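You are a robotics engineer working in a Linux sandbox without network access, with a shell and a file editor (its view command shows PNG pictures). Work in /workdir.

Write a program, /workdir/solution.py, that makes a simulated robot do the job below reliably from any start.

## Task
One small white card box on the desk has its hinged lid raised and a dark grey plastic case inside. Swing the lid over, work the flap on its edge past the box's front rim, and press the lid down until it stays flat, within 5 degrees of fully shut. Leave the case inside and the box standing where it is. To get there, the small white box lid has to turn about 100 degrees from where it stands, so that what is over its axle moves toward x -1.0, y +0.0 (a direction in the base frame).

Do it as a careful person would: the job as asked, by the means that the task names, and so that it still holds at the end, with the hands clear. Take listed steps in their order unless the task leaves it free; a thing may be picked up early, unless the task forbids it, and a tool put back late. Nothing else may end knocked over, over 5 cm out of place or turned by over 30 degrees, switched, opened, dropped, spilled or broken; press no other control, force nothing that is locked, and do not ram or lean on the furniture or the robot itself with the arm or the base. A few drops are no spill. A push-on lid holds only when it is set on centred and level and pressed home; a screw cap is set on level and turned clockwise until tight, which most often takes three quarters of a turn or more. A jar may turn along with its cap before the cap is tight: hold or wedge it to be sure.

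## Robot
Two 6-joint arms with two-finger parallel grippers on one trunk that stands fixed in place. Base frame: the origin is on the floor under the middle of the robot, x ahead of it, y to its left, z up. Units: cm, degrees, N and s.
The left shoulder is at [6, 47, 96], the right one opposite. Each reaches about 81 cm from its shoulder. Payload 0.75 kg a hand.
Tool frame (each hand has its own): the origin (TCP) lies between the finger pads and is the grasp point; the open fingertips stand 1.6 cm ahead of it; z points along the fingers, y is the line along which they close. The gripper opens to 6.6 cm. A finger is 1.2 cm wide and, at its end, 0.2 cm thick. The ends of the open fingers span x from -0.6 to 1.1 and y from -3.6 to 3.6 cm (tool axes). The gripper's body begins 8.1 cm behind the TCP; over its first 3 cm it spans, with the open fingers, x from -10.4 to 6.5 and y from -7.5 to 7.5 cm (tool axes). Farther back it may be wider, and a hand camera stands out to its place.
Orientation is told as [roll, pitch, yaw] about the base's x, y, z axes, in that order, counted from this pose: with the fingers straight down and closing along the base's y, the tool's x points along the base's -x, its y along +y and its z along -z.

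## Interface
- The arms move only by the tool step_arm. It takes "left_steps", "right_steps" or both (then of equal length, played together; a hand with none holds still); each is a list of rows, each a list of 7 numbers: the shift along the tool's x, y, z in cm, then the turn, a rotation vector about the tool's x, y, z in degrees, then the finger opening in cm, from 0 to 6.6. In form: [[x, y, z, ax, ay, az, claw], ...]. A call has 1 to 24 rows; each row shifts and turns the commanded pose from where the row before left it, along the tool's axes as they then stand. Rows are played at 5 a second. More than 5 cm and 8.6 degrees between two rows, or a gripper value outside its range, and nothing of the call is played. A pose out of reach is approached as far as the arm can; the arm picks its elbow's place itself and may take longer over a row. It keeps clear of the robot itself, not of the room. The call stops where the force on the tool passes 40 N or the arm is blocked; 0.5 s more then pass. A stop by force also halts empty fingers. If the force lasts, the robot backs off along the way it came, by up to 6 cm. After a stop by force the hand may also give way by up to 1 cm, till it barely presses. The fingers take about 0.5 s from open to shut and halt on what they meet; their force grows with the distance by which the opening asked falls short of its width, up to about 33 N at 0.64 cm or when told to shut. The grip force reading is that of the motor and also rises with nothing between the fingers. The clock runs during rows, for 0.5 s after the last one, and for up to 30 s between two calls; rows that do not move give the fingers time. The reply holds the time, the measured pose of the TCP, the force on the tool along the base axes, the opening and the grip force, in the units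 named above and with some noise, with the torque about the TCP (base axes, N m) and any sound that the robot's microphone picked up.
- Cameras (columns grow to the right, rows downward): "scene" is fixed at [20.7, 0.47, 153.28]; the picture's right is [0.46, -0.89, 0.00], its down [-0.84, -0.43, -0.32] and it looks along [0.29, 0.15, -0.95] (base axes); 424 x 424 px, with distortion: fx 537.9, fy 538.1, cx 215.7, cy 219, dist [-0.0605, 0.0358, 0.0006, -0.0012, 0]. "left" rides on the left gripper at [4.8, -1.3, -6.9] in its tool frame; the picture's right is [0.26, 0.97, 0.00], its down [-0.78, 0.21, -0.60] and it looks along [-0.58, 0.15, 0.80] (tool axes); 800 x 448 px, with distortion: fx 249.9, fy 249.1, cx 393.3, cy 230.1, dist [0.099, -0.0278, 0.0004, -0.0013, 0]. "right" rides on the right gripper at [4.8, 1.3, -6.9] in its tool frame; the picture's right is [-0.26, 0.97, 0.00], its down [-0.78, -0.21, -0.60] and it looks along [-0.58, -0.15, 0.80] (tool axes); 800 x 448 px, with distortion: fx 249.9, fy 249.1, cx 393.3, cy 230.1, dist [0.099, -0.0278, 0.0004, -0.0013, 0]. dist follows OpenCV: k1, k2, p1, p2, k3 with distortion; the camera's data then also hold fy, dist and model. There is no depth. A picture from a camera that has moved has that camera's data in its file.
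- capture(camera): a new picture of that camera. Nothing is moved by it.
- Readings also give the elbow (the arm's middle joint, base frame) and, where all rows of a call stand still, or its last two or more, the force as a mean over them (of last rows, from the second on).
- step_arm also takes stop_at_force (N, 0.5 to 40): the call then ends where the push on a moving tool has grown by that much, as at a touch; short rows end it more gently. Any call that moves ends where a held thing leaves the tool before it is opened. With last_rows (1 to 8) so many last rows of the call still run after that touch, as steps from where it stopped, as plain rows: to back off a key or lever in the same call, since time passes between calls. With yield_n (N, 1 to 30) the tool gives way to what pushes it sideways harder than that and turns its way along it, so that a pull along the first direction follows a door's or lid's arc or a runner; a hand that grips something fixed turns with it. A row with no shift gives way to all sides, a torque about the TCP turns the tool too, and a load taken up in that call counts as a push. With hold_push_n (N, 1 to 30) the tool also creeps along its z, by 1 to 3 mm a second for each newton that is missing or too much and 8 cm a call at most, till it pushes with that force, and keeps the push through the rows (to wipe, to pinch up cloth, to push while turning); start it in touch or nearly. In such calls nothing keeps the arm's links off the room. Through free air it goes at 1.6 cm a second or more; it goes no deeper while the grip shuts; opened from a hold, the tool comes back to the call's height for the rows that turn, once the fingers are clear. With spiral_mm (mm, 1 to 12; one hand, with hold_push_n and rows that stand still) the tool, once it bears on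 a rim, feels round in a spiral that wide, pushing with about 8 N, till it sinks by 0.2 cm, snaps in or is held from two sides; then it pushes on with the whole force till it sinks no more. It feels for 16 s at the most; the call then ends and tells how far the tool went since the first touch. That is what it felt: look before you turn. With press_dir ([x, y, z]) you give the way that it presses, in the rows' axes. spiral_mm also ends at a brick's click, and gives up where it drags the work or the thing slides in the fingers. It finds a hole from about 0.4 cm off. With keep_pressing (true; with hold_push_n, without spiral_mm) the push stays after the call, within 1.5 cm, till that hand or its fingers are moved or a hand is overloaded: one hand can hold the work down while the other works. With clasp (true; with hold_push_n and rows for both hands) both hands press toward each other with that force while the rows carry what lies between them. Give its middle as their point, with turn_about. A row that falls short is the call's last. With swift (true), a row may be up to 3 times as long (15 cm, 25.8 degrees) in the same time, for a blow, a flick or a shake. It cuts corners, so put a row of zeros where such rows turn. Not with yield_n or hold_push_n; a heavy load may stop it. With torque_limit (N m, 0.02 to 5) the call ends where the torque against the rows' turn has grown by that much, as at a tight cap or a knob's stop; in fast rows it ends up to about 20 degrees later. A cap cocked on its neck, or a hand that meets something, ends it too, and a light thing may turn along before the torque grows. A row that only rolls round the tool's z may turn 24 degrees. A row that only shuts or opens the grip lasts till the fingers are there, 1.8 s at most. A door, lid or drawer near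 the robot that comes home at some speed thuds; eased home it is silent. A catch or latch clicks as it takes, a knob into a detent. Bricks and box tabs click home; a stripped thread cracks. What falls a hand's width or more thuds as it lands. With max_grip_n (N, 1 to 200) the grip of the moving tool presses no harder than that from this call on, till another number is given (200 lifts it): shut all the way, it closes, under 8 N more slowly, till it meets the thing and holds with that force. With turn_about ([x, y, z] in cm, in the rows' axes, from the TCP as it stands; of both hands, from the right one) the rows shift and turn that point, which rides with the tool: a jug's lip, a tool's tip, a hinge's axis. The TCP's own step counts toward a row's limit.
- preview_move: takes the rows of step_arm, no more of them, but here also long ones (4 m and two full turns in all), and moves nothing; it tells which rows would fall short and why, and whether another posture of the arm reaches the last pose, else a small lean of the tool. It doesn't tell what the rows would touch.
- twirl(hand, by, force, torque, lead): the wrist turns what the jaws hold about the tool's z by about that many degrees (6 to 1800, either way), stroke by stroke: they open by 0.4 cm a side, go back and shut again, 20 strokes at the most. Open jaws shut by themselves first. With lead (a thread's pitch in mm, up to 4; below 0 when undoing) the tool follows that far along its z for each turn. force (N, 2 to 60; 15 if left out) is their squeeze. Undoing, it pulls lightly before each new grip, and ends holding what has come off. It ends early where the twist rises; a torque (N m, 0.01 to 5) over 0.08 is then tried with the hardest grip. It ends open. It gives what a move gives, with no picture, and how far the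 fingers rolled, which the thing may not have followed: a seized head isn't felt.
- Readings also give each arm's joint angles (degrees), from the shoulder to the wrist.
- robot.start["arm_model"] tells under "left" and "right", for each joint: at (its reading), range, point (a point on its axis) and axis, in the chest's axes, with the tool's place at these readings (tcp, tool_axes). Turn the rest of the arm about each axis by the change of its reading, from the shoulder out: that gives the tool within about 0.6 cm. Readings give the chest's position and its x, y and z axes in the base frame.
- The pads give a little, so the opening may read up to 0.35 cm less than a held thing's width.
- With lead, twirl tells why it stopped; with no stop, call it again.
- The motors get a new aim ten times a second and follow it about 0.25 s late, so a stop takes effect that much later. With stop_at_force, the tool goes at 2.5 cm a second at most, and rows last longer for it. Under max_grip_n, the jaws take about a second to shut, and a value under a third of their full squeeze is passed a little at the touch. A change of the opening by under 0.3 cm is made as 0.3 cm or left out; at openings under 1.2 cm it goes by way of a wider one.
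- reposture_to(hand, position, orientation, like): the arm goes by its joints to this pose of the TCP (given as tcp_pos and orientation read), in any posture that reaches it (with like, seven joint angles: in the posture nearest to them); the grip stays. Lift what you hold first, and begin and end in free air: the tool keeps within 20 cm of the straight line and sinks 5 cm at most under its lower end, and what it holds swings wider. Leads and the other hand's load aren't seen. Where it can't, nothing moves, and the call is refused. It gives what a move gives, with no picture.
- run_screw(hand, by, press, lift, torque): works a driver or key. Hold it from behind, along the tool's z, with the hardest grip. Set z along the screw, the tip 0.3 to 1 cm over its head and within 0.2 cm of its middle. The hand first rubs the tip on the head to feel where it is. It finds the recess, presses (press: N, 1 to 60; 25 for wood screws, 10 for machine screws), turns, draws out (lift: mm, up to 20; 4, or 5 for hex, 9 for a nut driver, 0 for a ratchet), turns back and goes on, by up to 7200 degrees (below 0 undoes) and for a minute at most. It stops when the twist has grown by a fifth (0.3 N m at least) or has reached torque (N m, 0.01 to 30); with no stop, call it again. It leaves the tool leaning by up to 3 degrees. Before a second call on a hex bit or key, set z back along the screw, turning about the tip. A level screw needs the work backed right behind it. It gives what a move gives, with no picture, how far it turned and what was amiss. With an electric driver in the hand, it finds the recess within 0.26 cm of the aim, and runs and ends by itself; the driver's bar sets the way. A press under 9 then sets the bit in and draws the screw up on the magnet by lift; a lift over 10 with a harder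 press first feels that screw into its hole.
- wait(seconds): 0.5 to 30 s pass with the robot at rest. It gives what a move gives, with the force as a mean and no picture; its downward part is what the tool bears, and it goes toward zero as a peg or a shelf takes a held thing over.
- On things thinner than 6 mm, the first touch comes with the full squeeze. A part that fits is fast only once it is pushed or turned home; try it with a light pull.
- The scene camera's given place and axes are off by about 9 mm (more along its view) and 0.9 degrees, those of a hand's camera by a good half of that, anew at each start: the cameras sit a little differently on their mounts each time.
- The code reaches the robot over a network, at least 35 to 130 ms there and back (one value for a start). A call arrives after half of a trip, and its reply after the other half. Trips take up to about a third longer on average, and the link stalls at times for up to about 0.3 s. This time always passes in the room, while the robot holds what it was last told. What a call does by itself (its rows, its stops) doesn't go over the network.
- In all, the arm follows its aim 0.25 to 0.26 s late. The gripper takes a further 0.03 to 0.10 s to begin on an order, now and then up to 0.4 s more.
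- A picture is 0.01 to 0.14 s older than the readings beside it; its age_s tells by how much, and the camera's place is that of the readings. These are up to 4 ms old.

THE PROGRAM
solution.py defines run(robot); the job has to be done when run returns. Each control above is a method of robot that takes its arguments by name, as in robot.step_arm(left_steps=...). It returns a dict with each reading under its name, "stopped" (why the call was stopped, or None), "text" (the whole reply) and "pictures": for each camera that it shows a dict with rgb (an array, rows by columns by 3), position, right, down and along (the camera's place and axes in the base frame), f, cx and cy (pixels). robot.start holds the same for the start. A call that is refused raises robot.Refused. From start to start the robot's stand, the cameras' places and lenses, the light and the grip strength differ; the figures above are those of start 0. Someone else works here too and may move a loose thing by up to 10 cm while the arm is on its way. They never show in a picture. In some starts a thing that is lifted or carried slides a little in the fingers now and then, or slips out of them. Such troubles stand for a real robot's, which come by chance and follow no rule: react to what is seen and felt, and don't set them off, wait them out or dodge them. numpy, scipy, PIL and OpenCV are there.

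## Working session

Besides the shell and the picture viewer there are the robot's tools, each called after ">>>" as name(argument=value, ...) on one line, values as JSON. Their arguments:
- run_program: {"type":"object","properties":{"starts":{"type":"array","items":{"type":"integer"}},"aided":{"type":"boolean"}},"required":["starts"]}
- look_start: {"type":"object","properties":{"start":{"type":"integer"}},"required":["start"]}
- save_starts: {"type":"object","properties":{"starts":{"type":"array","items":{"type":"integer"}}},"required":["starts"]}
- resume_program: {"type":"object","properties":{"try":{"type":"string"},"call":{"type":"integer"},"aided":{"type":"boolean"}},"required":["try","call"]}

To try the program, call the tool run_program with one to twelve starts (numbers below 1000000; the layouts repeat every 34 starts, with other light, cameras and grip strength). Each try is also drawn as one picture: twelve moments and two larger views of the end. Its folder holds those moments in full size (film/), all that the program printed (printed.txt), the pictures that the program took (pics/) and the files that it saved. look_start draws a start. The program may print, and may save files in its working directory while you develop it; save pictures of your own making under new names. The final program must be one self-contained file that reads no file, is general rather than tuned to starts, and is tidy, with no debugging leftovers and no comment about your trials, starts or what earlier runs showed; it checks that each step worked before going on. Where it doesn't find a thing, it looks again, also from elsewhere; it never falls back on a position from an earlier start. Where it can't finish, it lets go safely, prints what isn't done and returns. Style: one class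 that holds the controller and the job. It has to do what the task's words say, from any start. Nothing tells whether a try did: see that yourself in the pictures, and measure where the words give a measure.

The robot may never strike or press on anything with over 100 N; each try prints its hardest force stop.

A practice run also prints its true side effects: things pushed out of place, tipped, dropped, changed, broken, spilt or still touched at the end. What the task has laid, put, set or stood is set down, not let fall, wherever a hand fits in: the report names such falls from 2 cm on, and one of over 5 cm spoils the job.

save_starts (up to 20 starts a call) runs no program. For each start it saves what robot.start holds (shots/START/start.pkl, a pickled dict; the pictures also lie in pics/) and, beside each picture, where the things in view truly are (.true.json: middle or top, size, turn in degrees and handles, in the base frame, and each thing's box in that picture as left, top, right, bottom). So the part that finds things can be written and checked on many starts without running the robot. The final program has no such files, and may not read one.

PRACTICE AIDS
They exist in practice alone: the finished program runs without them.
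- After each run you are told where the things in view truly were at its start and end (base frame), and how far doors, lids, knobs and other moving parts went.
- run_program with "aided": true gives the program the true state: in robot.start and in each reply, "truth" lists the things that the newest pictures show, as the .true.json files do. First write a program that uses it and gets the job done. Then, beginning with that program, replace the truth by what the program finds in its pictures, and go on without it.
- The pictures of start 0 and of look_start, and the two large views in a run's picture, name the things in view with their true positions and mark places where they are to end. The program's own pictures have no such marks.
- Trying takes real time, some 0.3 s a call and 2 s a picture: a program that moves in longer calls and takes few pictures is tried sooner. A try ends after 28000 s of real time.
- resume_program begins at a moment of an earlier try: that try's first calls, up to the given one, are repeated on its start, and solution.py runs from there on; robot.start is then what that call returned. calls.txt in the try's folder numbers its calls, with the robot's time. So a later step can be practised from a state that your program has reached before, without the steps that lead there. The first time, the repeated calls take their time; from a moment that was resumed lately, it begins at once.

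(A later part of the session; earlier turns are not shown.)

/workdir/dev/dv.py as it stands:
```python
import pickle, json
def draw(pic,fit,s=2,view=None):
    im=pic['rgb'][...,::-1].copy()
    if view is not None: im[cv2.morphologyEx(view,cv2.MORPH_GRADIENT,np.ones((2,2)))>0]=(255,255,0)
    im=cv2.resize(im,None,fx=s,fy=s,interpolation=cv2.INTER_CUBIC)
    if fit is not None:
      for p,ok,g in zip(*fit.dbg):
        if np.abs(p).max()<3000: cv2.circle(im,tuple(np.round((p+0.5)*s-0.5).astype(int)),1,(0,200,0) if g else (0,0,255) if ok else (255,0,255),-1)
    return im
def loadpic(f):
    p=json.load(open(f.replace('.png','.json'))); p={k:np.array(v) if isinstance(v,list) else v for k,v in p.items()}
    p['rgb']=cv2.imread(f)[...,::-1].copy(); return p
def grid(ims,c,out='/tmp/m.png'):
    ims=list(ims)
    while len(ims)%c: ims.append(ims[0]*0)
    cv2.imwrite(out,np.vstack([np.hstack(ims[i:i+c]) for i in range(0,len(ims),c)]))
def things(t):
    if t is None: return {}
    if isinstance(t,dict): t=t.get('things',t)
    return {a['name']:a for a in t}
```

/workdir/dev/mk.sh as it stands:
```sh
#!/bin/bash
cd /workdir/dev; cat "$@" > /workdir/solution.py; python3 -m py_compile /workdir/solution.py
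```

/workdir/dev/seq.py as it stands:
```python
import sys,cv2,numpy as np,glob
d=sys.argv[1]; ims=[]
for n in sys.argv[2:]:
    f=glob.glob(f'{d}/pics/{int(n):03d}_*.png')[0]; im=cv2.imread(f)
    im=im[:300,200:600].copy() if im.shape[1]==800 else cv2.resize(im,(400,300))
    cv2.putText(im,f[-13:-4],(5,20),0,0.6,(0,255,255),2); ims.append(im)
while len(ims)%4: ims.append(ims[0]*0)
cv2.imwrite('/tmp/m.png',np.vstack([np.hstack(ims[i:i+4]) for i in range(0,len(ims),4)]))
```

>>> run_program(starts=[5112,6120,6121,6122,6123,6124,6125,6126,6127,6128,6129,6132])

```text
start 5112: the program ran to its end; ended at 115 s after 86 calls; force stops 0; side effects: none; picture: runs/047_start5112/film.png
truly, at the start (base frame, cm): small white box lid middle [54.0, 6.1, 76.4], turned to 99.6 degrees (shut 0.0, open 150.0); small white box tuck flap middle [54.1, 6.1, 79.5], turned to -36.6 degrees (shut -40.0, open 20.0); board case middle [50.5, 6.0, 72.0], turned -90.0 degrees; small white box middle [50.4, 6.0, 71.9], turned -90.0 degrees; brown camera box middle [55.5, 5.1, 73.0], turned -91.0 degrees; brown camera box lid middle [57.0, 5.1, 73.0], turned to -0.0 degrees (shut 0.0, open 150.0); right clamp knob middle [42.7, 23.7, 63.7], turned to 0.0 degrees (shut 0.0, open 90.0); desk crank middle [40.7, 9.6, 60.2], turned to -0.0 degrees (shut 0.0, open 14400.0); right ear cup middle [66.7, 3.1, 75.6], turned to 0.0 degrees (shut 0.0, open 25.0); computer mouse middle [45.8, 35.5, 59.0], turned -77.0 degrees; left ear cup middle [72.5, 3.1, 75.6], turned to -0.0 degrees (shut 0.0, open -25.0); mouse mat middle [48.9, 35.4, 56.9], turned -90.0 degrees
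truly, at the end (base frame, cm): small white box lid middle [50.7, 6.1, 73.3], turned to -0.0 degrees (shut 0.0, open 150.0); small white box middle [50.7, 6.1, 71.9], turned -88.0 degrees; brown camera box middle [55.5, 5.1, 73.0], turned -91.0 degrees; brown camera box lid middle [57.0, 5.1, 73.0], turned to -0.0 degrees (shut 0.0, open 150.0); computer mouse middle [45.8, 35.5, 59.0], turned -77.0 degrees; desk crank middle [40.7, 9.6, 60.2], turned to -0.0 degrees (shut 0.0, open 14400.0)
truly, parts that move: small white box lid turns from 0 (shut) to 150 (open) degrees: 99.6 at the start, -0 to 99.6 on the way, -0 at the end; small white box tuck flap turns from -40 (shut) to 20 (open) degrees: -36.6 at the start, -36.9 to 20 on the way, -0.2 at the end; brown camera box lid turns from 0 (shut) to 150 (open) degrees: -0 at the start, -0 to -0 on the way, -0 at the end; right clamp knob turns from 0 (shut) to 90 (open) degrees: 0 at the start, 0 to 0 on the way, 0 at the end; desk crank turns from 0 (shut) to 14400 (open) degrees: -0 at the start, -0 to -0 on the way, -0 at the end; right ear cup turns from 0 (shut) to 25 (open) degrees: 0 at the start, 0 to 0 on the way, 0 at the end; left ear cup turns from 0 (shut) to -25 (open) degrees: -0 at the start, -0 to -0 on the way, -0 at the end; right key slides from 0 (shut) to 4 (open) mm: -0 at the start, -0 to -0 on the way, -0 at the end
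The box is shut: its flap is inside and its lid 0.1 degrees from flat.

start 6120: the program ran to its end; ended at 114 s after 83 calls; force stops 0; side effects: none; picture: runs/047_start6120/film.png
truly, at the start (base frame, cm): small white box lid middle [54.0, 6.1, 76.4], turned to 99.6 degrees (shut 0.0, open 150.0); small white box tuck flap middle [54.1, 6.1, 79.5], turned to -36.6 degrees (shut -40.0, open 20.0); board case middle [50.5, 6.0, 72.0], turned -90.0 degrees; small white box middle [50.4, 6.0, 71.9], turned -90.0 degrees; brown camera box middle [55.5, 5.1, 73.0], turned -91.0 degrees; brown camera box lid middle [57.0, 5.1, 73.0], turned to -0.0 degrees (shut 0.0, open 150.0); desk crank middle [40.7, 9.6, 60.2], turned to -0.0 degrees (shut 0.0, open 14400.0); right ear cup middle [66.7, 3.1, 75.6], turned to 0.0 degrees (shut 0.0, open 25.0); computer mouse middle [45.8, 35.5, 59.0], turned -77.0 degrees; left ear cup middle [72.5, 3.1, 75.6], turned to -0.0 degrees (shut 0.0, open -25.0); mouse mat middle [48.9, 35.4, 56.9], turned -90.0 degrees; headphones middle [69.6, -3.9, 74.4], turned -90.0 degrees
truly, at the end (base frame, cm): small white box lid middle [50.6, 6.1, 73.3], turned to -0.0 degrees (shut 0.0, open 150.0); small white box middle [50.6, 6.1, 71.9], turned -88.0 degrees; brown camera box middle [55.5, 5.1, 73.0], turned -91.0 degrees; brown camera box lid middle [57.0, 5.1, 73.0], turned to -0.0 degrees (shut 0.0, open 150.0); computer mouse middle [45.8, 35.5, 59.0], turned -77.0 degrees; desk crank middle [40.7, 9.6, 60.2], turned to -0.0 degrees (shut 0.0, open 14400.0)
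truly, parts that move: small white box lid turns from 0 (shut) to 150 (open) degrees: 99.6 at the start, -0 to 99.6 on the way, -0 at the end; small white box tuck flap turns from -40 (shut) to 20 (open) degrees: -36.6 at the start, -36.9 to 20 on the way, -0.2 at the end; brown camera box lid turns from 0 (shut) to 150 (open) degrees: -0 at the start, -0 to -0 on the way, -0 at the end; desk crank turns from 0 (shut) to 14400 (open) degrees: -0 at the start, -0 to -0 on the way, -0 at the end; right ear cup turns from 0 (shut) to 25 (open) degrees: 0 at the start, 0 to 0 on the way, 0 at the end; left ear cup turns from 0 (shut) to -25 (open) degrees: -0 at the start, -0 to -0 on the way, -0 at the end; right key slides from 0 (shut) to 4 (open) mm: -0 at the start, -0 to -0 on the way, -0 at the end; down key slides from 0 (shut) to 4 (open) mm: -0 at the start, -0 to -0 on the way, -0 at the end
The box is shut: its flap is inside and its lid 0.0 degrees from flat.

start 6121: the program ran to its end; ended at 112 s after 80 calls; force stops 0; side effects: none; picture: runs/047_start6121/film.png
truly, at the start (base frame, cm): small white box lid middle [49.0, -3.9, 76.4], turned to 99.6 degrees (shut 0.0, open 150.0); small white box tuck flap middle [49.1, -3.9, 79.5], turned to -36.6 degrees (shut -40.0, open 20.0); brown camera box middle [50.5, -4.9, 73.0], turned -91.0 degrees; brown camera box lid middle [52.0, -4.9, 73.0], turned to -0.0 degrees (shut 0.0, open 150.0); board case middle [45.5, -4.0, 72.0], turned -90.0 degrees; small white box middle [45.4, -4.0, 71.9], turned -90.0 degrees; right ear cup middle [61.7, -6.9, 75.6], turned to 0.0 degrees (shut 0.0, open 25.0); headphones middle [64.6, -13.9, 74.4], turned -90.0 degrees; left ear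 cup middle [67.5, -6.9, 75.6], turned to -0.0 degrees (shut 0.0, open -25.0); headphone pouch middle [69.5, -9.2, 71.2], turned -90.0 degrees; computer mouse middle [40.8, 25.5, 59.0], turned -77.0 degrees; right speaker grille middle [76.1, 18.3, 84.9], turned -91.0 degrees; desk crank middle [35.7, -0.4, 60.2], turned to -0.0 degrees (shut 0.0, open 14400.0); mouse mat middle [43.9, 25.4, 56.9], turned -90.0 degrees; right key middle [34.6, 37.0, 59.3], slid to -0.0 (shut 0.0, open 0.4); Up key middle [36.5, 38.9, 59.4], slid to -0.0 (shut 0.0, open 0.4)
truly, at the end (base frame, cm): small white box lid middle [45.8, -4.0, 73.3], turned to -0.0 degrees (shut 0.0, open 150.0); brown camera box middle [50.6, -4.9, 73.0], turned -88.0 degrees; small white box middle [45.8, -4.0, 71.9], turned -86.0 degrees; brown camera box lid middle [52.1, -4.9, 73.0], turned to -0.0 degrees (shut 0.0, open 150.0); wooden writing slope middle [50.7, 52.4, 74.1], turned -89.0 degrees; headphones middle [64.6, -13.9, 74.4], turned -90.0 degrees; right ear cup middle [61.7, -6.9, 75.6], turned to 0.0 degrees (shut 0.0, open 25.0); right key middle [34.6, 37.0, 59.3], slid to -0.0 (shut 0.0, open 0.4); computer mouse middle [40.8, 25.5, 59.0], turned -77.0 degrees; Up key middle [36.5, 38.9, 59.4], slid to -0.0 (shut 0.0, open 0.4); down key middle [34.6, 38.9, 59.3], slid to -0.0 (shut 0.0, open 0.4); mouse mat middle [43.9, 25.4, 56.9], turned -90.0 degrees; right speaker grille middle [76.1, 18.3, 84.9], turned -91.0 degrees; left ear cup middle [67.5, -6.9, 75.6], turned to -0.0 degrees (shut 0.0, open -25.0)
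truly, parts that move: small white box lid turns from 0 (shut) to 150 (open) degrees: 99.6 at the start, -0 to 99.6 on the way, -0 at the end; small white box tuck flap turns from -40 (shut) to 20 (open) degrees: -36.6 at the start, -36.9 to 20 on the way, -0.2 at the end; brown camera box lid turns from 0 (shut) to 150 (open) degrees: -0 at the start, -0 to -0 on the way, -0 at the end; right ear cup turns from 0 (shut) to 25 (open) degrees: 0 at the start, 0 to 0 on the way, 0 at the end; left ear cup turns from 0 (shut) to -25 (open) degrees: -0 at the start, -0 to -0 on the way, -0 at the end; desk crank turns from 0 (shut) to 14400 (open) degrees: -0 at the start, -0 to -0 on the way, -0 at the end; right key slides from 0 (shut) to 4 (open) mm: -0 at the start, -0 to -0 on the way, -0 at the end; Up key slides from 0 (shut) to 4 (open) mm: -0 at the start, -0 to -0 on the way, -0 at the end
The box is shut: its flap is inside and its lid 0.1 degrees from flat.

start 6122: the program ran to its end; ended at 118 s after 80 calls; force stops 0; side effects: none; picture: runs/047_start6122/film.png
truly, at the start (base frame, cm): small white box lid middle [49.0, 1.1, 76.4], turned to 99.6 degrees (shut 0.0, open 150.0); small white box tuck flap middle [49.1, 1.1, 79.5], turned to -36.6 degrees (shut -40.0, open 20.0); brown camera box middle [50.5, 0.1, 73.0], turned -91.0 degrees; board case middle [45.5, 1.0, 72.0], turned -90.0 degrees; brown camera box lid middle [52.0, 0.1, 73.0], turned to -0.0 degrees (shut 0.0, open 150.0); small white box middle [45.4, 1.0, 71.9], turned -90.0 degrees; headphones middle [64.6, -8.9, 74.4], turned -90.0 degrees; right ear cup middle [61.7, -1.9, 75.6], turned to 0.0 degrees (shut 0.0, open 25.0); left ear cup middle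 [67.5, -1.9, 75.6], turned to -0.0 degrees (shut 0.0, open -25.0); headphone pouch middle [69.5, -4.2, 71.2], turned -90.0 degrees; desk crank middle [35.7, 4.6, 60.2], turned to -0.0 degrees (shut 0.0, open 14400.0)
truly, at the end (base frame, cm): small white box lid middle [45.6, 1.2, 73.3], turned to 0.1 degrees (shut 0.0, open 150.0); small white box middle [45.6, 1.2, 71.9], turned -88.0 degrees; brown camera box middle [50.5, 0.1, 73.0], turned -91.0 degrees; brown camera box lid middle [52.0, 0.1, 73.0], turned to -0.0 degrees (shut 0.0, open 150.0); wooden writing slope middle [50.7, 57.4, 74.1], turned -89.0 degrees; headphones middle [64.6, -8.9, 74.4], turned -90.0 degrees; right speaker grille middle [76.1, 23.3, 84.9], turned -91.0 degrees; mouse mat middle [43.9, 30.4, 56.9], turned -90.0 degrees; right ear cup middle [61.7, -1.9, 75.6], turned to 0.0 degrees (shut 0.0, open 25.0)
truly, parts that move: small white box lid turns from 0 (shut) to 150 (open) degrees: 99.6 at the start, 0.1 to 99.6 on the way, 0.1 at the end; small white box tuck flap turns from -40 (shut) to 20 (open) degrees: -36.6 at the start, -36.9 to 20 on the way, -0 at the end; brown camera box lid turns from 0 (shut) to 150 (open) degrees: -0 at the start, -0 to -0 on the way, -0 at the end; right ear cup turns from 0 (shut) to 25 (open) degrees: 0 at the start, 0 to 0 on the way, 0 at the end; left ear cup turns from 0 (shut) to -25 (open) degrees: -0 at the start, -0 to -0 on the way, -0 at the end; desk crank turns from 0 (shut) to 14400 (open) degrees: -0 at the start, -0 to -0 on the way, -0 at the end; right key slides from 0 (shut) to 4 (open) mm: -0 at the start, -0 to -0 on the way, -0 at the end; down key slides from 0 (shut) to 4 (open) mm: -0 at the start, -0 to -0 on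 the way, -0 at the end
The box is shut: its flap is inside and its lid 0.1 degrees from flat.

start 6123: the program ran to its end; ended at 124 s after 88 calls; force stops 0; side effects: none; picture: runs/047_start6123/film.png
truly, at the start (base frame, cm): small white box lid middle [54.0, 6.1, 76.4], turned to 99.6 degrees (shut 0.0, open 150.0); small white box tuck flap middle [54.1, 6.1, 79.5], turned to -36.6 degrees (shut -40.0, open 20.0); board case middle [50.5, 6.0, 72.0], turned -90.0 degrees; small white box middle [50.4, 6.0, 71.9], turned -90.0 degrees; brown camera box middle [55.5, 5.1, 73.0], turned -91.0 degrees; brown camera box lid middle [57.0, 5.1, 73.0], turned to -0.0 degrees (shut 0.0, open 150.0); desk crank middle [40.7, 9.6, 60.2], turned to -0.0 degrees (shut 0.0, open 14400.0); computer mouse middle [45.8, 35.5, 59.0], turned -77.0 degrees; mouse mat middle [48.9, 35.4, 56.9], turned -90.0 degrees; right ear cup middle [66.7, 3.1, 75.6], turned to 0.0 degrees (shut 0.0, open 25.0); right key middle [39.6, 47.0, 59.3], slid to -0.0 (shut 0.0, open 0.4); Up key middle [41.5, 48.9, 59.4], slid to -0.0 (shut 0.0, open 0.4); down key middle [39.6, 48.9, 59.3], slid to -0.0 (shut 0.0, open 0.4); right speaker grille middle [81.1, 28.3, 84.9], turned -91.0 degrees; left key middle [39.6, 50.8, 59.3], slid to -0.0 (shut 0.0, open 0.4); left ear cup middle [72.5, 3.1, 75.6], turned to -0.0 degrees (shut 0.0, open -25.0)
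truly, at the end (base frame, cm): small white box lid middle [50.6, 6.1, 73.3], turned to -0.0 degrees (shut 0.0, open 150.0); small white box middle [50.6, 6.1, 71.9], turned -87.0 degrees; brown camera box middle [55.5, 5.1, 73.0], turned -91.0 degrees; brown camera box lid middle [57.0, 5.1, 73.0], turned to -0.0 degrees (shut 0.0, open 150.0); computer mouse middle [45.8, 35.5, 59.0], turned -77.0 degrees; desk crank middle [40.7, 9.6, 60.2], turned to -0.0 degrees (shut 0.0, open 14400.0); right key middle [39.6, 47.0, 59.3], slid to -0.0 (shut 0.0, open 0.4)
truly, parts that move: small white box lid turns from 0 (shut) to 150 (open) degrees: 99.6 at the start, -0 to 99.6 on the way, -0 at the end; small white box tuck flap turns from -40 (shut) to 20 (open) degrees: -36.6 at the start, -36.9 to 20 on the way, -0.2 at the end; brown camera box lid turns from 0 (shut) to 150 (open) degrees: -0 at the start, -0 to -0 on the way, -0 at the end; desk crank turns from 0 (shut) to 14400 (open) degrees: -0 at the start, -0 to -0 on the way, -0 at the end; right ear cup turns from 0 (shut) to 25 (open) degrees: 0 at the start, 0 to 0 on the way, 0 at the end; right key slides from 0 (shut) to 4 (open) mm: -0 at the start, -0 to -0 on the way, -0 at the end; Up key slides from 0 (shut) to 4 (open) mm: -0 at the start, -0 to -0 on the way, -0 at the end; down key slides from 0 (shut) to 4 (open) mm: -0 at the start, -0 to -0 on the way, -0 at the end
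The box is shut: its flap is inside and its lid 0.0 degrees from flat.

start 6124: the program ran to its end; ended at 120 s after 84 calls; force stops 0; side effects: none; picture: runs/047_start6124/film.png
truly, at the start (base frame, cm): small white box lid middle [49.0, -3.9, 76.4], turned to 99.6 degrees (shut 0.0, open 150.0); headphones middle [64.6, -13.9, 74.4], turned -90.0 degrees; small white box tuck flap middle [49.1, -3.9, 79.5], turned to -36.6 degrees (shut -40.0, open 20.0); right ear cup middle [61.7, -6.9, 75.6], turned to 0.0 degrees (shut 0.0, open 25.0); brown camera box middle [50.5, -4.9, 73.0], turned -91.0 degrees; brown camera box lid middle [52.0, -4.9, 73.0], turned to -0.0 degrees (shut 0.0, open 150.0); board case middle [45.5, -4.0, 72.0], turned -90.0 degrees; small white box middle [45.4, -4.0, 71.9], turned -90.0 degrees; left ear cup middle [67.5, -6.9, 75.6], turned to -0.0 degrees (shut 0.0, open -25.0); headphone pouch middle [69.5, -9.2, 71.2], turned -90.0 degrees; desk crank middle [35.7, -0.4, 60.2], turned to -0.0 degrees (shut 0.0, open 14400.0)
truly, at the end (base frame, cm): small white box lid middle [45.5, -3.8, 73.3], turned to -0.0 degrees (shut 0.0, open 150.0); brown camera box middle [50.5, -4.9, 73.0], turned -91.0 degrees; small white box middle [45.5, -3.8, 71.9], turned -88.0 degrees; wooden writing slope middle [50.7, 52.4, 74.1], turned -89.0 degrees; brown camera box lid middle [52.0, -4.9, 73.0], turned to -0.0 degrees (shut 0.0, open 150.0); headphones middle [64.6, -13.9, 74.4], turned -90.0 degrees; right ear cup middle [61.7, -6.9, 75.6], turned to 0.0 degrees (shut 0.0, open 25.0); right key middle [34.6, 37.0, 59.3], slid to -0.0 (shut 0.0, open 0.4); computer mouse middle [40.8, 25.5, 59.0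], turned -77.0 degrees; down key middle [34.6, 38.9, 59.3], slid to -0.0 (shut 0.0, open 0.4); right speaker grille middle [76.1, 18.3, 84.9], turned -91.0 degrees; mouse mat middle [43.9, 25.4, 56.9], turned -90.0 degrees; left ear cup middle [67.5, -6.9, 75.6], turned to -0.0 degrees (shut 0.0, open -25.0)
truly, parts that move: small white box lid turns from 0 (shut) to 150 (open) degrees: 99.6 at the start, -0 to 99.6 on the way, -0 at the end; small white box tuck flap turns from -40 (shut) to 20 (open) degrees: -36.6 at the start, -36.9 to 20 on the way, -0.2 at the end; right ear cup turns from 0 (shut) to 25 (open) degrees: 0 at the start, 0 to 0 on the way, 0 at the end; brown camera box lid turns from 0 (shut) to 150 (open) degrees: -0 at the start, -0 to -0 on the way, -0 at the end; left ear cup turns from 0 (shut) to -25 (open) degrees: -0 at the start, -0 to -0 on the way, -0 at the end; desk crank turns from 0 (shut) to 14400 (open) degrees: -0 at the start, -0 to -0 on the way, -0 at the end; right key slides from 0 (shut) to 4 (open) mm: -0 at the start, -0 to -0 on the way, -0 at the end; down key slides from 0 (shut) to 4 (open) mm: -0 at the start, -0 to -0 on the way, -0 at the end
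The box is shut: its flap is inside and its lid 0.1 degrees from flat.

start 6125: the program ran to its end; ended at 111 s after 82 calls; force stops 0; side effects: none; picture: runs/047_start6125/film.png
truly, at the start (base frame, cm): small white box lid middle [49.0, 1.1, 76.4], turned to 99.6 degrees (shut 0.0, open 150.0); small white box tuck flap middle [49.1, 1.1, 79.5], turned to -36.6 degrees (shut -40.0, open 20.0); board case middle [45.5, 1.0, 72.0], turned -90.0 degrees; small white box middle [45.4, 1.0, 71.9], turned -90.0 degrees; brown camera box middle [50.5, 0.1, 73.0], turned -91.0 degrees; brown camera box lid middle [52.0, 0.1, 73.0], turned to -0.0 degrees (shut 0.0, open 150.0); right ear cup middle [61.7, -1.9, 75.6], turned to 0.0 degrees (shut 0.0, open 25.0); headphones middle [64.6, -8.9, 74.4], turned -90.0 degrees; desk crank middle [35.7, 4.6, 60.2], turned to -0.0 degrees (shut 0.0, open 14400.0); left ear cup middle [67.5, -1.9, 75.6], turned to -0.0 degrees (shut 0.0, open -25.0); right speaker grille middle [76.1, 23.3, 84.9], turned -91.0 degrees; headphone pouch middle [69.5, -4.2, 71.2], turned -90.0 degrees; computer mouse middle [40.8, 30.5, 59.0], turned -77.0 degrees; mouse mat middle [43.9, 30.4, 56.9], turned -90.0 degrees
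truly, at the end (base frame, cm): small white box lid middle [45.4, 1.3, 73.3], turned to -0.0 degrees (shut 0.0, open 150.0); small white box middle [45.4, 1.3, 71.9], turned -90.0 degrees; brown camera box middle [50.5, 0.1, 73.0], turned -91.0 degrees; computer mouse middle [40.8, 30.5, 59.0], turned -77.0 degrees; wooden writing slope middle [50.7, 57.4, 74.1], turned -89.0 degrees; brown camera box lid middle [52.0, 0.1, 73.0], turned to -0.0 degrees (shut 0.0, open 150.0); headphones middle [64.6, -8.9, 74.4], turned -90.0 degrees; right speaker grille middle [76.1, 23.3, 84.9], turned -91.0 degrees; mouse mat middle [43.9, 30.4, 56.9], turned -90.0 degrees; right ear cup middle [61.7, -1.9, 75.6], turned to 0.0 degrees (shut 0.0, open 25.0)
truly, parts that move: small white box lid turns from 0 (shut) to 150 (open) degrees: 99.6 at the start, -0 to 99.6 on the way, -0 at the end; small white box tuck flap turns from -40 (shut) to 20 (open) degrees: -36.6 at the start, -36.9 to 20 on the way, -0.2 at the end; brown camera box lid turns from 0 (shut) to 150 (open) degrees: -0 at the start, -0 to -0 on the way, -0 at the end; right ear cup turns from 0 (shut) to 25 (open) degrees: 0 at the start, 0 to 0 on the way, 0 at the end; desk crank turns from 0 (shut) to 14400 (open) degrees: -0 at the start, -0 to -0 on the way, -0 at the end; left ear cup turns from 0 (shut) to -25 (open) degrees: -0 at the start, -0 to -0 on the way, -0 at the end; right key slides from 0 (shut) to 4 (open) mm: -0 at the start, -0 to -0 on the way, -0 at the end; down key slides from 0 (shut) to 4 (open) mm: -0 at the start, -0 to -0 on the way, -0 at the end
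The box is shut: its flap is inside and its lid 0.0 degrees from flat.

start 6126: the program ran to its end; ended at 109 s after 80 calls; force stops 0; side effects: none; picture: runs/047_start6126/film.png
truly, at the start (base frame, cm): small white box lid middle [54.0, 6.1, 76.4], turned to 99.6 degrees (shut 0.0, open 150.0); small white box tuck flap middle [54.1, 6.1, 79.5], turned to -36.6 degrees (shut -40.0, open 20.0); board case middle [50.5, 6.0, 72.0], turned -90.0 degrees; small white box middle [50.4, 6.0, 71.9], turned -90.0 degrees; brown camera box lid middle [57.0, 5.1, 73.0], turned to -0.0 degrees (shut 0.0, open 150.0); headphones middle [69.6, -3.9, 74.4], turned -90.0 degrees; right ear cup middle [66.7, 3.1, 75.6], turned to 0.0 degrees (shut 0.0, open 25.0); desk crank middle [40.7, 9.6, 60.2], turned to -0.0 degrees (shut 0.0, open 14400.0); left ear cup middle [72.5, 3.1, 75.6], turned to -0.0 degrees (shut 0.0, open -25.0); headphone pouch middle [74.5, 0.9, 71.2], turned -90.0 degrees; computer mouse middle [45.8, 35.5, 59.0], turned -77.0 degrees
truly, at the end (base frame, cm): small white box lid middle [50.6, 6.3, 73.3], turned to -0.0 degrees (shut 0.0, open 150.0); small white box middle [50.6, 6.3, 71.9], turned -90.0 degrees; brown camera box middle [55.5, 5.1, 73.0], turned -91.0 degrees; brown camera box lid middle [57.0, 5.1, 73.0], turned to -0.0 degrees (shut 0.0, open 150.0); computer mouse middle [45.8, 35.5, 59.0], turned -77.0 degrees; desk crank middle [40.7, 9.6, 60.2], turned to -0.0 degrees (shut 0.0, open 14400.0); right key middle [39.6, 47.0, 59.3], slid to -0.0 (shut 0.0, open 0.4)
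truly, parts that move: small white box lid turns from 0 (shut) to 150 (open) degrees: 99.6 at the start, -0 to 99.6 on the way, -0 at the end; small white box tuck flap turns from -40 (shut) to 20 (open) degrees: -36.6 at the start, -36.9 to 20 on the way, -0.2 at the end; brown camera box lid turns from 0 (shut) to 150 (open) degrees: -0 at the start, -0 to -0 on the way, -0 at the end; right ear cup turns from 0 (shut) to 25 (open) degrees: 0 at the start, 0 to 0 on the way, 0 at the end; desk crank turns from 0 (shut) to 14400 (open) degrees: -0 at the start, -0 to -0 on the way, -0 at the end; left ear cup turns from 0 (shut) to -25 (open) degrees: -0 at the start, -0 to -0 on the way, -0 at the end; right key slides from 0 (shut) to 4 (open) mm: -0 at the start, -0 to -0 on the way, -0 at the end; Up key slides from 0 (shut) to 4 (open) mm: -0 at the start, -0 to -0 on the way, -0 at the end
The box is shut: its flap is inside and its lid 0.0 degrees from flat.

start 6127: the program ran to its end; ended at 115 s after 84 calls; force stops 0; side effects: none; picture: runs/047_start6127/film.png
truly, at the start (base frame, cm): small white box lid middle [49.0, -3.9, 76.4], turned to 99.6 degrees (shut 0.0, open 150.0); small white box tuck flap middle [49.1, -3.9, 79.5], turned to -36.6 degrees (shut -40.0, open 20.0); board case middle [45.5, -4.0, 72.0], turned -90.0 degrees; small white box middle [45.4, -4.0, 71.9], turned -90.0 degrees; brown camera box middle [50.5, -4.9, 73.0], turned -91.0 degrees; brown camera box lid middle [52.0, -4.9, 73.0], turned to -0.0 degrees (shut 0.0, open 150.0); right ear cup middle [61.7, -6.9, 75.6], turned to 0.0 degrees (shut 0.0, open 25.0); headphones middle [64.6, -13.9, 74.4], turned -90.0 degrees; left ear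 cup middle [67.5, -6.9, 75.6], turned to -0.0 degrees (shut 0.0, open -25.0); desk crank middle [35.7, -0.4, 60.2], turned to -0.0 degrees (shut 0.0, open 14400.0); headphone pouch middle [69.5, -9.2, 71.2], turned -90.0 degrees
truly, at the end (base frame, cm): small white box lid middle [45.7, -4.0, 73.3], turned to -0.0 degrees (shut 0.0, open 150.0); brown camera box middle [50.6, -4.9, 73.0], turned -89.0 degrees; small white box middle [45.7, -4.0, 71.9], turned -85.0 degrees; wooden writing slope middle [50.7, 52.4, 74.1], turned -89.0 degrees; brown camera box lid middle [52.1, -4.9, 73.0], turned to -0.0 degrees (shut 0.0, open 150.0); headphones middle [64.6, -13.9, 74.4], turned -90.0 degrees; right ear cup middle [61.7, -6.9, 75.6], turned to 0.0 degrees (shut 0.0, open 25.0); mouse mat middle [43.9, 25.4, 56.9], turned -90.0 degrees; right speaker grille middle [76.1, 18.3, 84.9], turned -91.0 degrees; left ear cup middle [67.5, -6.9, 75.6], turned to -0.0 degrees (shut 0.0, open -25.0)
truly, parts that move: small white box lid turns from 0 (shut) to 150 (open) degrees: 99.6 at the start, -0 to 99.6 on the way, -0 at the end; small white box tuck flap turns from -40 (shut) to 20 (open) degrees: -36.6 at the start, -36.9 to 20 on the way, -0.2 at the end; brown camera box lid turns from 0 (shut) to 150 (open) degrees: -0 at the start, -0 to -0 on the way, -0 at the end; right ear cup turns from 0 (shut) to 25 (open) degrees: 0 at the start, 0 to 0 on the way, 0 at the end; left ear cup turns from 0 (shut) to -25 (open) degrees: -0 at the start, -0 to -0 on the way, -0 at the end; desk crank turns from 0 (shut) to 14400 (open) degrees: -0 at the start, -0 to -0 on the way, -0 at the end; right key slides from 0 (shut) to 4 (open) mm: -0 at the start, -0 to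 -0 on the way, -0 at the end; down key slides from 0 (shut) to 4 (open) mm: -0 at the start, -0 to -0 on the way, -0 at the end
The box is shut: its flap is inside and its lid 0.0 degrees from flat.

start 6128: the program ran to its end; ended at 121 s after 82 calls; force stops 0; side effects: none; picture: runs/047_start6128/film.png
truly, at the start (base frame, cm): small white box lid middle [49.0, 1.1, 76.4], turned to 99.6 degrees (shut 0.0, open 150.0); small white box tuck flap middle [49.1, 1.1, 79.5], turned to -36.6 degrees (shut -40.0, open 20.0); board case middle [45.5, 1.0, 72.0], turned -90.0 degrees; brown camera box middle [50.5, 0.1, 73.0], turned -91.0 degrees; small white box middle [45.4, 1.0, 71.9], turned -90.0 degrees; brown camera box lid middle [52.0, 0.1, 73.0], turned to -0.0 degrees (shut 0.0, open 150.0); right ear cup middle [61.7, -1.9, 75.6], turned to 0.0 degrees (shut 0.0, open 25.0); headphones middle [64.6, -8.9, 74.4], turned -90.0 degrees; left ear cup middle [67.5, -1.9, 75.6], turned to -0.0 degrees (shut 0.0, open -25.0); right speaker grille middle [76.1, 23.3, 84.9], turned -91.0 degrees; computer mouse middle [40.8, 30.5, 59.0], turned -77.0 degrees; desk crank middle [35.7, 4.6, 60.2], turned to -0.0 degrees (shut 0.0, open 14400.0); headphone pouch middle [69.5, -4.2, 71.2], turned -90.0 degrees; mouse mat middle [43.9, 30.4, 56.9], turned -90.0 degrees; right key middle [34.6, 42.0, 59.3], slid to -0.0 (shut 0.0, open 0.4); wooden writing slope middle [50.7, 57.4, 74.1], turned -89.0 degrees
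truly, at the end (base frame, cm): small white box lid middle [45.6, 1.1, 73.3], turned to -0.0 degrees (shut 0.0, open 150.0); small white box middle [45.6, 1.1, 71.9], turned -88.0 degrees; brown camera box middle [50.5, 0.1, 73.0], turned -91.0 degrees; computer mouse middle [40.8, 30.5, 59.0], turned -77.0 degrees; wooden writing slope middle [50.7, 57.4, 74.1], turned -89.0 degrees; brown camera box lid middle [52.0, 0.1, 73.0], turned to -0.0 degrees (shut 0.0, open 150.0); headphones middle [64.6, -8.9, 74.4], turned -90.0 degrees; right key middle [34.6, 42.0, 59.3], slid to -0.0 (shut 0.0, open 0.4); right speaker grille middle [76.1, 23.3, 84.9], turned -91.0 degrees; down key middle [34.6, 43.9, 59.3], slid to -0.0 (shut 0.0, open 0.4); mouse mat middle [43.9, 30.4, 56.9], turned -90.0 degrees; right ear cup middle [61.7, -1.9, 75.6], turned to 0.0 degrees (shut 0.0, open 25.0); left key middle [34.6, 45.8, 59.3], slid to -0.0 (shut 0.0, open 0.4)
truly, parts that move: small white box lid turns from 0 (shut) to 150 (open) degrees: 99.6 at the start, -0 to 99.6 on the way, -0 at the end; small white box tuck flap turns from -40 (shut) to 20 (open) degrees: -36.6 at the start, -36.9 to 20 on the way, -0.2 at the end; brown camera box lid turns from 0 (shut) to 150 (open) degrees: -0 at the start, -0 to -0 on the way, -0 at the end; right ear cup turns from 0 (shut) to 25 (open) degrees: 0 at the start, 0 to 0 on the way, 0 at the end; left ear cup turns from 0 (shut) to -25 (open) degrees: -0 at the start, -0 to -0 on the way, -0 at the end; desk crank turns from 0 (shut) to 14400 (open) degrees: -0 at the start, -0 to -0 on the way, -0 at the end; right key slides from 0 (shut) to 4 (open) mm: -0 at the start, -0 to -0 on the way, -0 at the end; down key slides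 from 0 (shut) to 4 (open) mm: -0 at the start, -0 to -0 on the way, -0 at the end
The box is shut: its flap is inside and its lid 0.0 degrees from flat.

start 6129: the program ran to its end; ended at 166 s after 129 calls; force stops 0; side effects: none; picture: runs/047_start6129/film.png
truly, at the start (base frame, cm): small white box lid middle [54.0, 6.1, 76.4], turned to 99.6 degrees (shut 0.0, open 150.0); small white box tuck flap middle [54.1, 6.1, 79.5], turned to -36.6 degrees (shut -40.0, open 20.0); board case middle [50.5, 6.0, 72.0], turned -90.0 degrees; small white box middle [50.4, 6.0, 71.9], turned -90.0 degrees; brown camera box middle [55.5, 5.1, 73.0], turned -91.0 degrees; brown camera box lid middle [57.0, 5.1, 73.0], turned to -0.0 degrees (shut 0.0, open 150.0); right speaker grille middle [81.1, 28.3, 84.9], turned -91.0 degrees; computer mouse middle [45.8, 35.5, 59.0], turned -77.0 degrees; mouse mat middle [48.9, 35.4, 56.9], turned -90.0 degrees; right ear cup middle [66.7, 3.1, 75.6], turned to 0.0 degrees (shut 0.0, open 25.0); wooden writing slope middle [55.6, 62.4, 74.1], turned -89.0 degrees; headphones middle [69.6, -3.9, 74.4], turned -90.0 degrees; right key middle [39.6, 47.0, 59.3], slid to -0.0 (shut 0.0, open 0.4); down key middle [39.6, 48.9, 59.3], slid to -0.0 (shut 0.0, open 0.4); desk crank middle [40.7, 9.6, 60.2], turned to -0.0 degrees (shut 0.0, open 14400.0); left key middle [39.6, 50.8, 59.3], slid to -0.0 (shut 0.0, open 0.4)
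truly, at the end (base frame, cm): small white box lid middle [52.0, 5.4, 73.3], turned to -0.0 degrees (shut 0.0, open 150.0); small white box middle [52.0, 5.4, 71.9], turned -76.0 degrees; brown camera box middle [56.9, 5.1, 73.0], turned -76.0 degrees; brown camera box lid middle [58.4, 5.5, 73.0], turned to -0.0 degrees (shut 0.0, open 150.0); computer mouse middle [45.8, 35.5, 59.0], turned -77.0 degrees; desk crank middle [40.7, 9.6, 60.2], turned to -0.0 degrees (shut 0.0, open 14400.0)
truly, parts that move: small white box lid turns from 0 (shut) to 150 (open) degrees: 99.6 at the start, -0 to 99.6 on the way, -0 at the end; small white box tuck flap turns from -40 (shut) to 20 (open) degrees: -36.6 at the start, -36.9 to 20 on the way, -0.2 at the end; brown camera box lid turns from 0 (shut) to 150 (open) degrees: -0 at the start, -0 to -0 on the way, -0 at the end; right ear cup turns from 0 (shut) to 25 (open) degrees: 0 at the start, 0 to 0 on the way, 0 at the end; right key slides from 0 (shut) to 4 (open) mm: -0 at the start, -0 to -0 on the way, -0 at the end; down key slides from 0 (shut) to 4 (open) mm: -0 at the start, -0 to -0 on the way, -0 at the end; desk crank turns from 0 (shut) to 14400 (open) degrees: -0 at the start, -0 to -0 on the way, -0 at the end; left key slides from 0 (shut) to 4 (open) mm: -0 at the start, -0 to -0 on the way, -0 at the end
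The box is shut: its flap is inside and its lid 0.2 degrees from flat.

start 6132: the program ran to its end; ended at 117 s after 84 calls; force stops 0; side effects: none; picture: runs/047_start6132/film.png
truly, at the start (base frame, cm): small white box lid middle [54.0, 6.1, 76.4], turned to 99.6 degrees (shut 0.0, open 150.0); small white box tuck flap middle [54.1, 6.1, 79.5], turned to -36.6 degrees (shut -40.0, open 20.0); board case middle [50.5, 6.0, 72.0], turned -90.0 degrees; small white box middle [50.4, 6.0, 71.9], turned -90.0 degrees; brown camera box middle [55.5, 5.1, 73.0], turned -91.0 degrees; brown camera box lid middle [57.0, 5.1, 73.0], turned to -0.0 degrees (shut 0.0, open 150.0); right ear cup middle [66.7, 3.1, 75.6], turned to 0.0 degrees (shut 0.0, open 25.0); headphones middle [69.6, -3.9, 74.4], turned -90.0 degrees; computer mouse middle [45.8, 35.5, 59.0], turned -77.0 degrees; desk crank middle [40.7, 9.6, 60.2], turned to -0.0 degrees (shut 0.0, open 14400.0); right speaker grille middle [81.1, 28.3, 84.9], turned -91.0 degrees; left ear cup middle [72.5, 3.1, 75.6], turned to -0.0 degrees (shut 0.0, open -25.0); mouse mat middle [48.9, 35.4, 56.9], turned -90.0 degrees; right key middle [39.6, 47.0, 59.3], slid to -0.0 (shut 0.0, open 0.4)
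truly, at the end (base frame, cm): small white box lid middle [50.6, 6.2, 73.3], turned to -0.0 degrees (shut 0.0, open 150.0); small white box middle [50.6, 6.2, 71.9], turned -89.0 degrees; brown camera box middle [55.5, 5.1, 73.0], turned -91.0 degrees; brown camera box lid middle [57.0, 5.1, 73.0], turned to -0.0 degrees (shut 0.0, open 150.0); computer mouse middle [45.8, 35.5, 59.0], turned -77.0 degrees; desk crank middle [40.7, 9.6, 60.2], turned to -0.0 degrees (shut 0.0, open 14400.0); right key middle [39.6, 47.0, 59.3], slid to -0.0 (shut 0.0, open 0.4)
truly, parts that move: small white box lid turns from 0 (shut) to 150 (open) degrees: 99.6 at the start, -0 to 99.6 on the way, -0 at the end; small white box tuck flap turns from -40 (shut) to 20 (open) degrees: -36.6 at the start, -36.9 to 20 on the way, -0.2 at the end; brown camera box lid turns from 0 (shut) to 150 (open) degrees: -0 at the start, -0 to -0 on the way, -0 at the end; right ear cup turns from 0 (shut) to 25 (open) degrees: 0 at the start, 0 to 0 on the way, 0 at the end; desk crank turns from 0 (shut) to 14400 (open) degrees: -0 at the start, -0 to -0 on the way, -0 at the end; left ear cup turns from 0 (shut) to -25 (open) degrees: -0 at the start, -0 to -0 on the way, -0 at the end; right key slides from 0 (shut) to 4 (open) mm: -0 at the start, -0 to -0 on the way, -0 at the end; Up key slides from 0 (shut) to 4 (open) mm: -0 at the start, -0 to -0 on the way, -0 at the end
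The box is shut: its flap is inside and its lid 0.1 degrees from flat.
```

```bash
cd /workdir && ls runs/047_start6129/pics | grep png | sed 's/.png//' | tr '\n' ' '; L=$(ls runs/047_start6129/pics | grep right.png | cut -c1-3 | sed -n 7,26p | tr '\n' ' '); python3 dev/seq.py runs/047_start6129 $L
```

```text
000_left 000_right 000_scene 003_scene 005_right 008_left 010_right 014_left 016_right 017_left 022_left 026_right 028_right 032_left 034_right 036_right 039_right 041_right 043_right 045_right 048_right 050_right 052_right 054_right 057_right 059_right 061_right 064_right 073_right 074_left 076_left 081_left 084_right 086_right 088_right 091_right 093_right 095_right 098_right 100_right 102_right 105_right 107_right 109_right 112_right 121_right 122_left 124_left 128_left 132_left 134_left 136_left 138_left 144_right 145_left 
```

View /tmp/m.png

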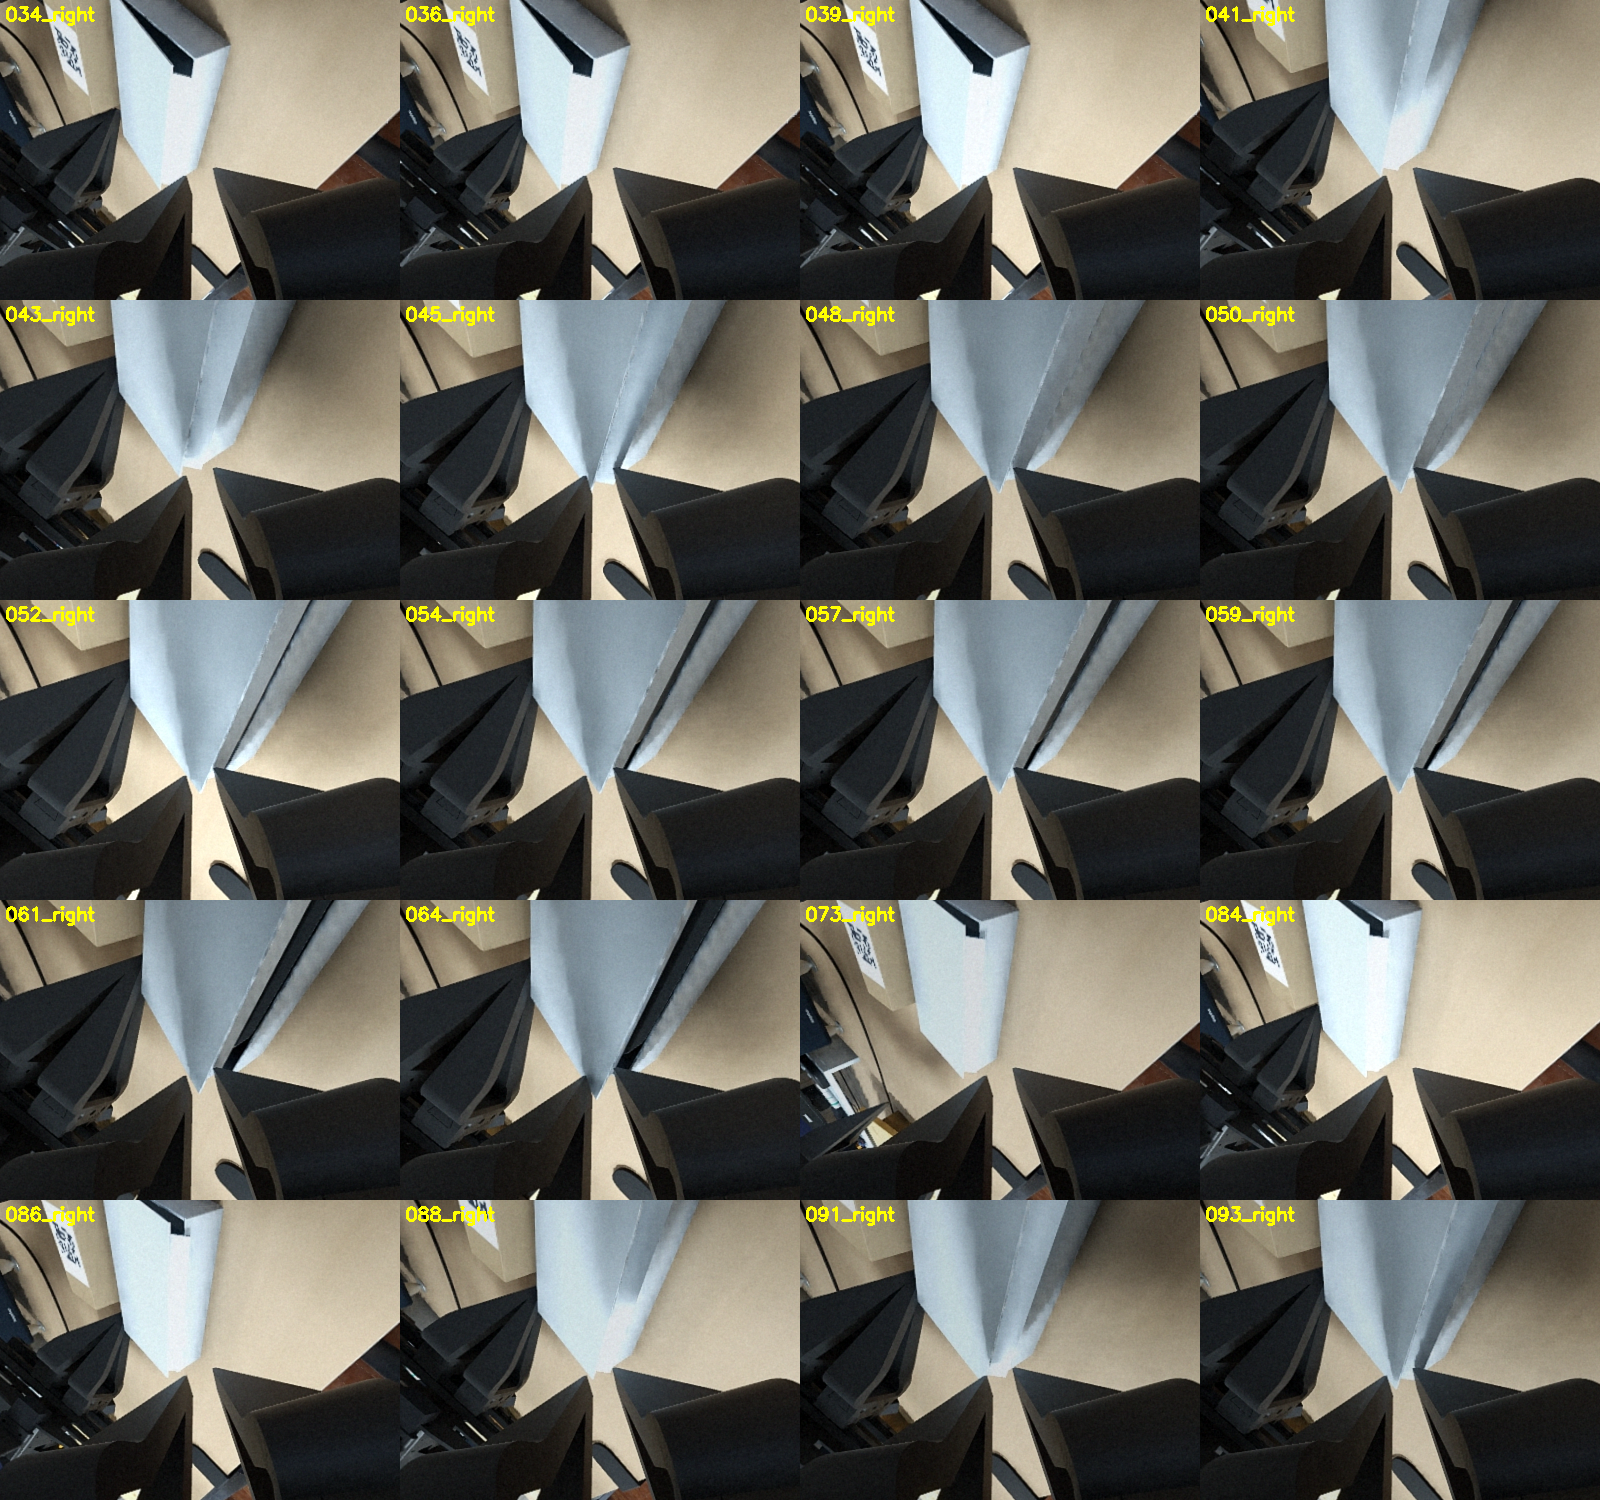

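```bash
cd /workdir && dev/mk.sh s1.py s2.py dv.py dbg.py x3.py; tail -3 solution.py
```

```text
def run(robot):
    Dbg(robot).run()
```

>>> run_program(starts=[6129], aided=true)

```text
start 6129: the program ran to its end; ended at 111 s after 84 calls; force stops 0; side effects: none; picture: runs/048_start6129/film.png
truly, at the start (base frame, cm): small white box lid middle [54.0, 6.1, 76.4], turned to 99.6 degrees (shut 0.0, open 150.0); small white box tuck flap middle [54.1, 6.1, 79.5], turned to -36.6 degrees (shut -40.0, open 20.0); board case middle [50.5, 6.0, 72.0], turned -90.0 degrees; small white box middle [50.4, 6.0, 71.9], turned -90.0 degrees; brown camera box middle [55.5, 5.1, 73.0], turned -91.0 degrees; brown camera box lid middle [57.0, 5.1, 73.0], turned to -0.0 degrees (shut 0.0, open 150.0); right speaker grille middle [81.1, 28.3, 84.9], turned -91.0 degrees; computer mouse middle [45.8, 35.5, 59.0], turned -77.0 degrees; mouse mat middle [48.9, 35.4, 56.9], turned -90.0 degrees; right ear cup middle [66.7, 3.1, 75.6], turned to 0.0 degrees (shut 0.0, open 25.0); wooden writing slope middle [55.6, 62.4, 74.1], turned -89.0 degrees; headphones middle [69.6, -3.9, 74.4], turned -90.0 degrees; right key middle [39.6, 47.0, 59.3], slid to -0.0 (shut 0.0, open 0.4); down key middle [39.6, 48.9, 59.3], slid to -0.0 (shut 0.0, open 0.4); desk crank middle [40.7, 9.6, 60.2], turned to -0.0 degrees (shut 0.0, open 14400.0); left key middle [39.6, 50.8, 59.3], slid to -0.0 (shut 0.0, open 0.4)
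truly, at the end (base frame, cm): small white box lid middle [50.6, 6.1, 73.3], turned to -0.0 degrees (shut 0.0, open 150.0); small white box middle [50.6, 6.1, 71.9], turned -86.0 degrees; brown camera box middle [55.5, 5.1, 73.0], turned -90.0 degrees; brown camera box lid middle [57.0, 5.1, 73.0], turned to -0.0 degrees (shut 0.0, open 150.0); computer mouse middle [45.8, 35.5, 59.0], turned -77.0 degrees; desk crank middle [40.7, 9.6, 60.2], turned to -0.0 degrees (shut 0.0, open 14400.0)
truly, parts that move: small white box lid turns from 0 (shut) to 150 (open) degrees: 99.6 at the start, -0 to 99.6 on the way, -0 at the end; small white box tuck flap turns from -40 (shut) to 20 (open) degrees: -36.6 at the start, -36.9 to 20 on the way, -0.2 at the end; brown camera box lid turns from 0 (shut) to 150 (open) degrees: -0 at the start, -0 to -0 on the way, -0 at the end; right ear cup turns from 0 (shut) to 25 (open) degrees: 0 at the start, 0 to 0 on the way, 0 at the end; right key slides from 0 (shut) to 4 (open) mm: -0 at the start, -0 to -0 on the way, -0 at the end; down key slides from 0 (shut) to 4 (open) mm: -0 at the start, -0 to -0 on the way, -0 at the end; desk crank turns from 0 (shut) to 14400 (open) degrees: -0 at the start, -0 to -0 on the way, -0 at the end; left key slides from 0 (shut) to 4 (open) mm: -0 at the start, -0 to -0 on the way, -0 at the end
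right stance 1; surve  99.9/37 (99.6/-36.6); swing  20.8/39 (20.6/-36.9); tuck_  14.3/-18 (13.1/19.1); [ ([71, 118, 0], [72, 118, 1]) ([69, 85, 2], [71, 85, 42]) ] surve  4.8/-3 (4.0/3.1); surve  -0.0/-3 (-0.0/-0.2); The box is shut: its flap is inside and its lid 0.0 degrees from flat.
```

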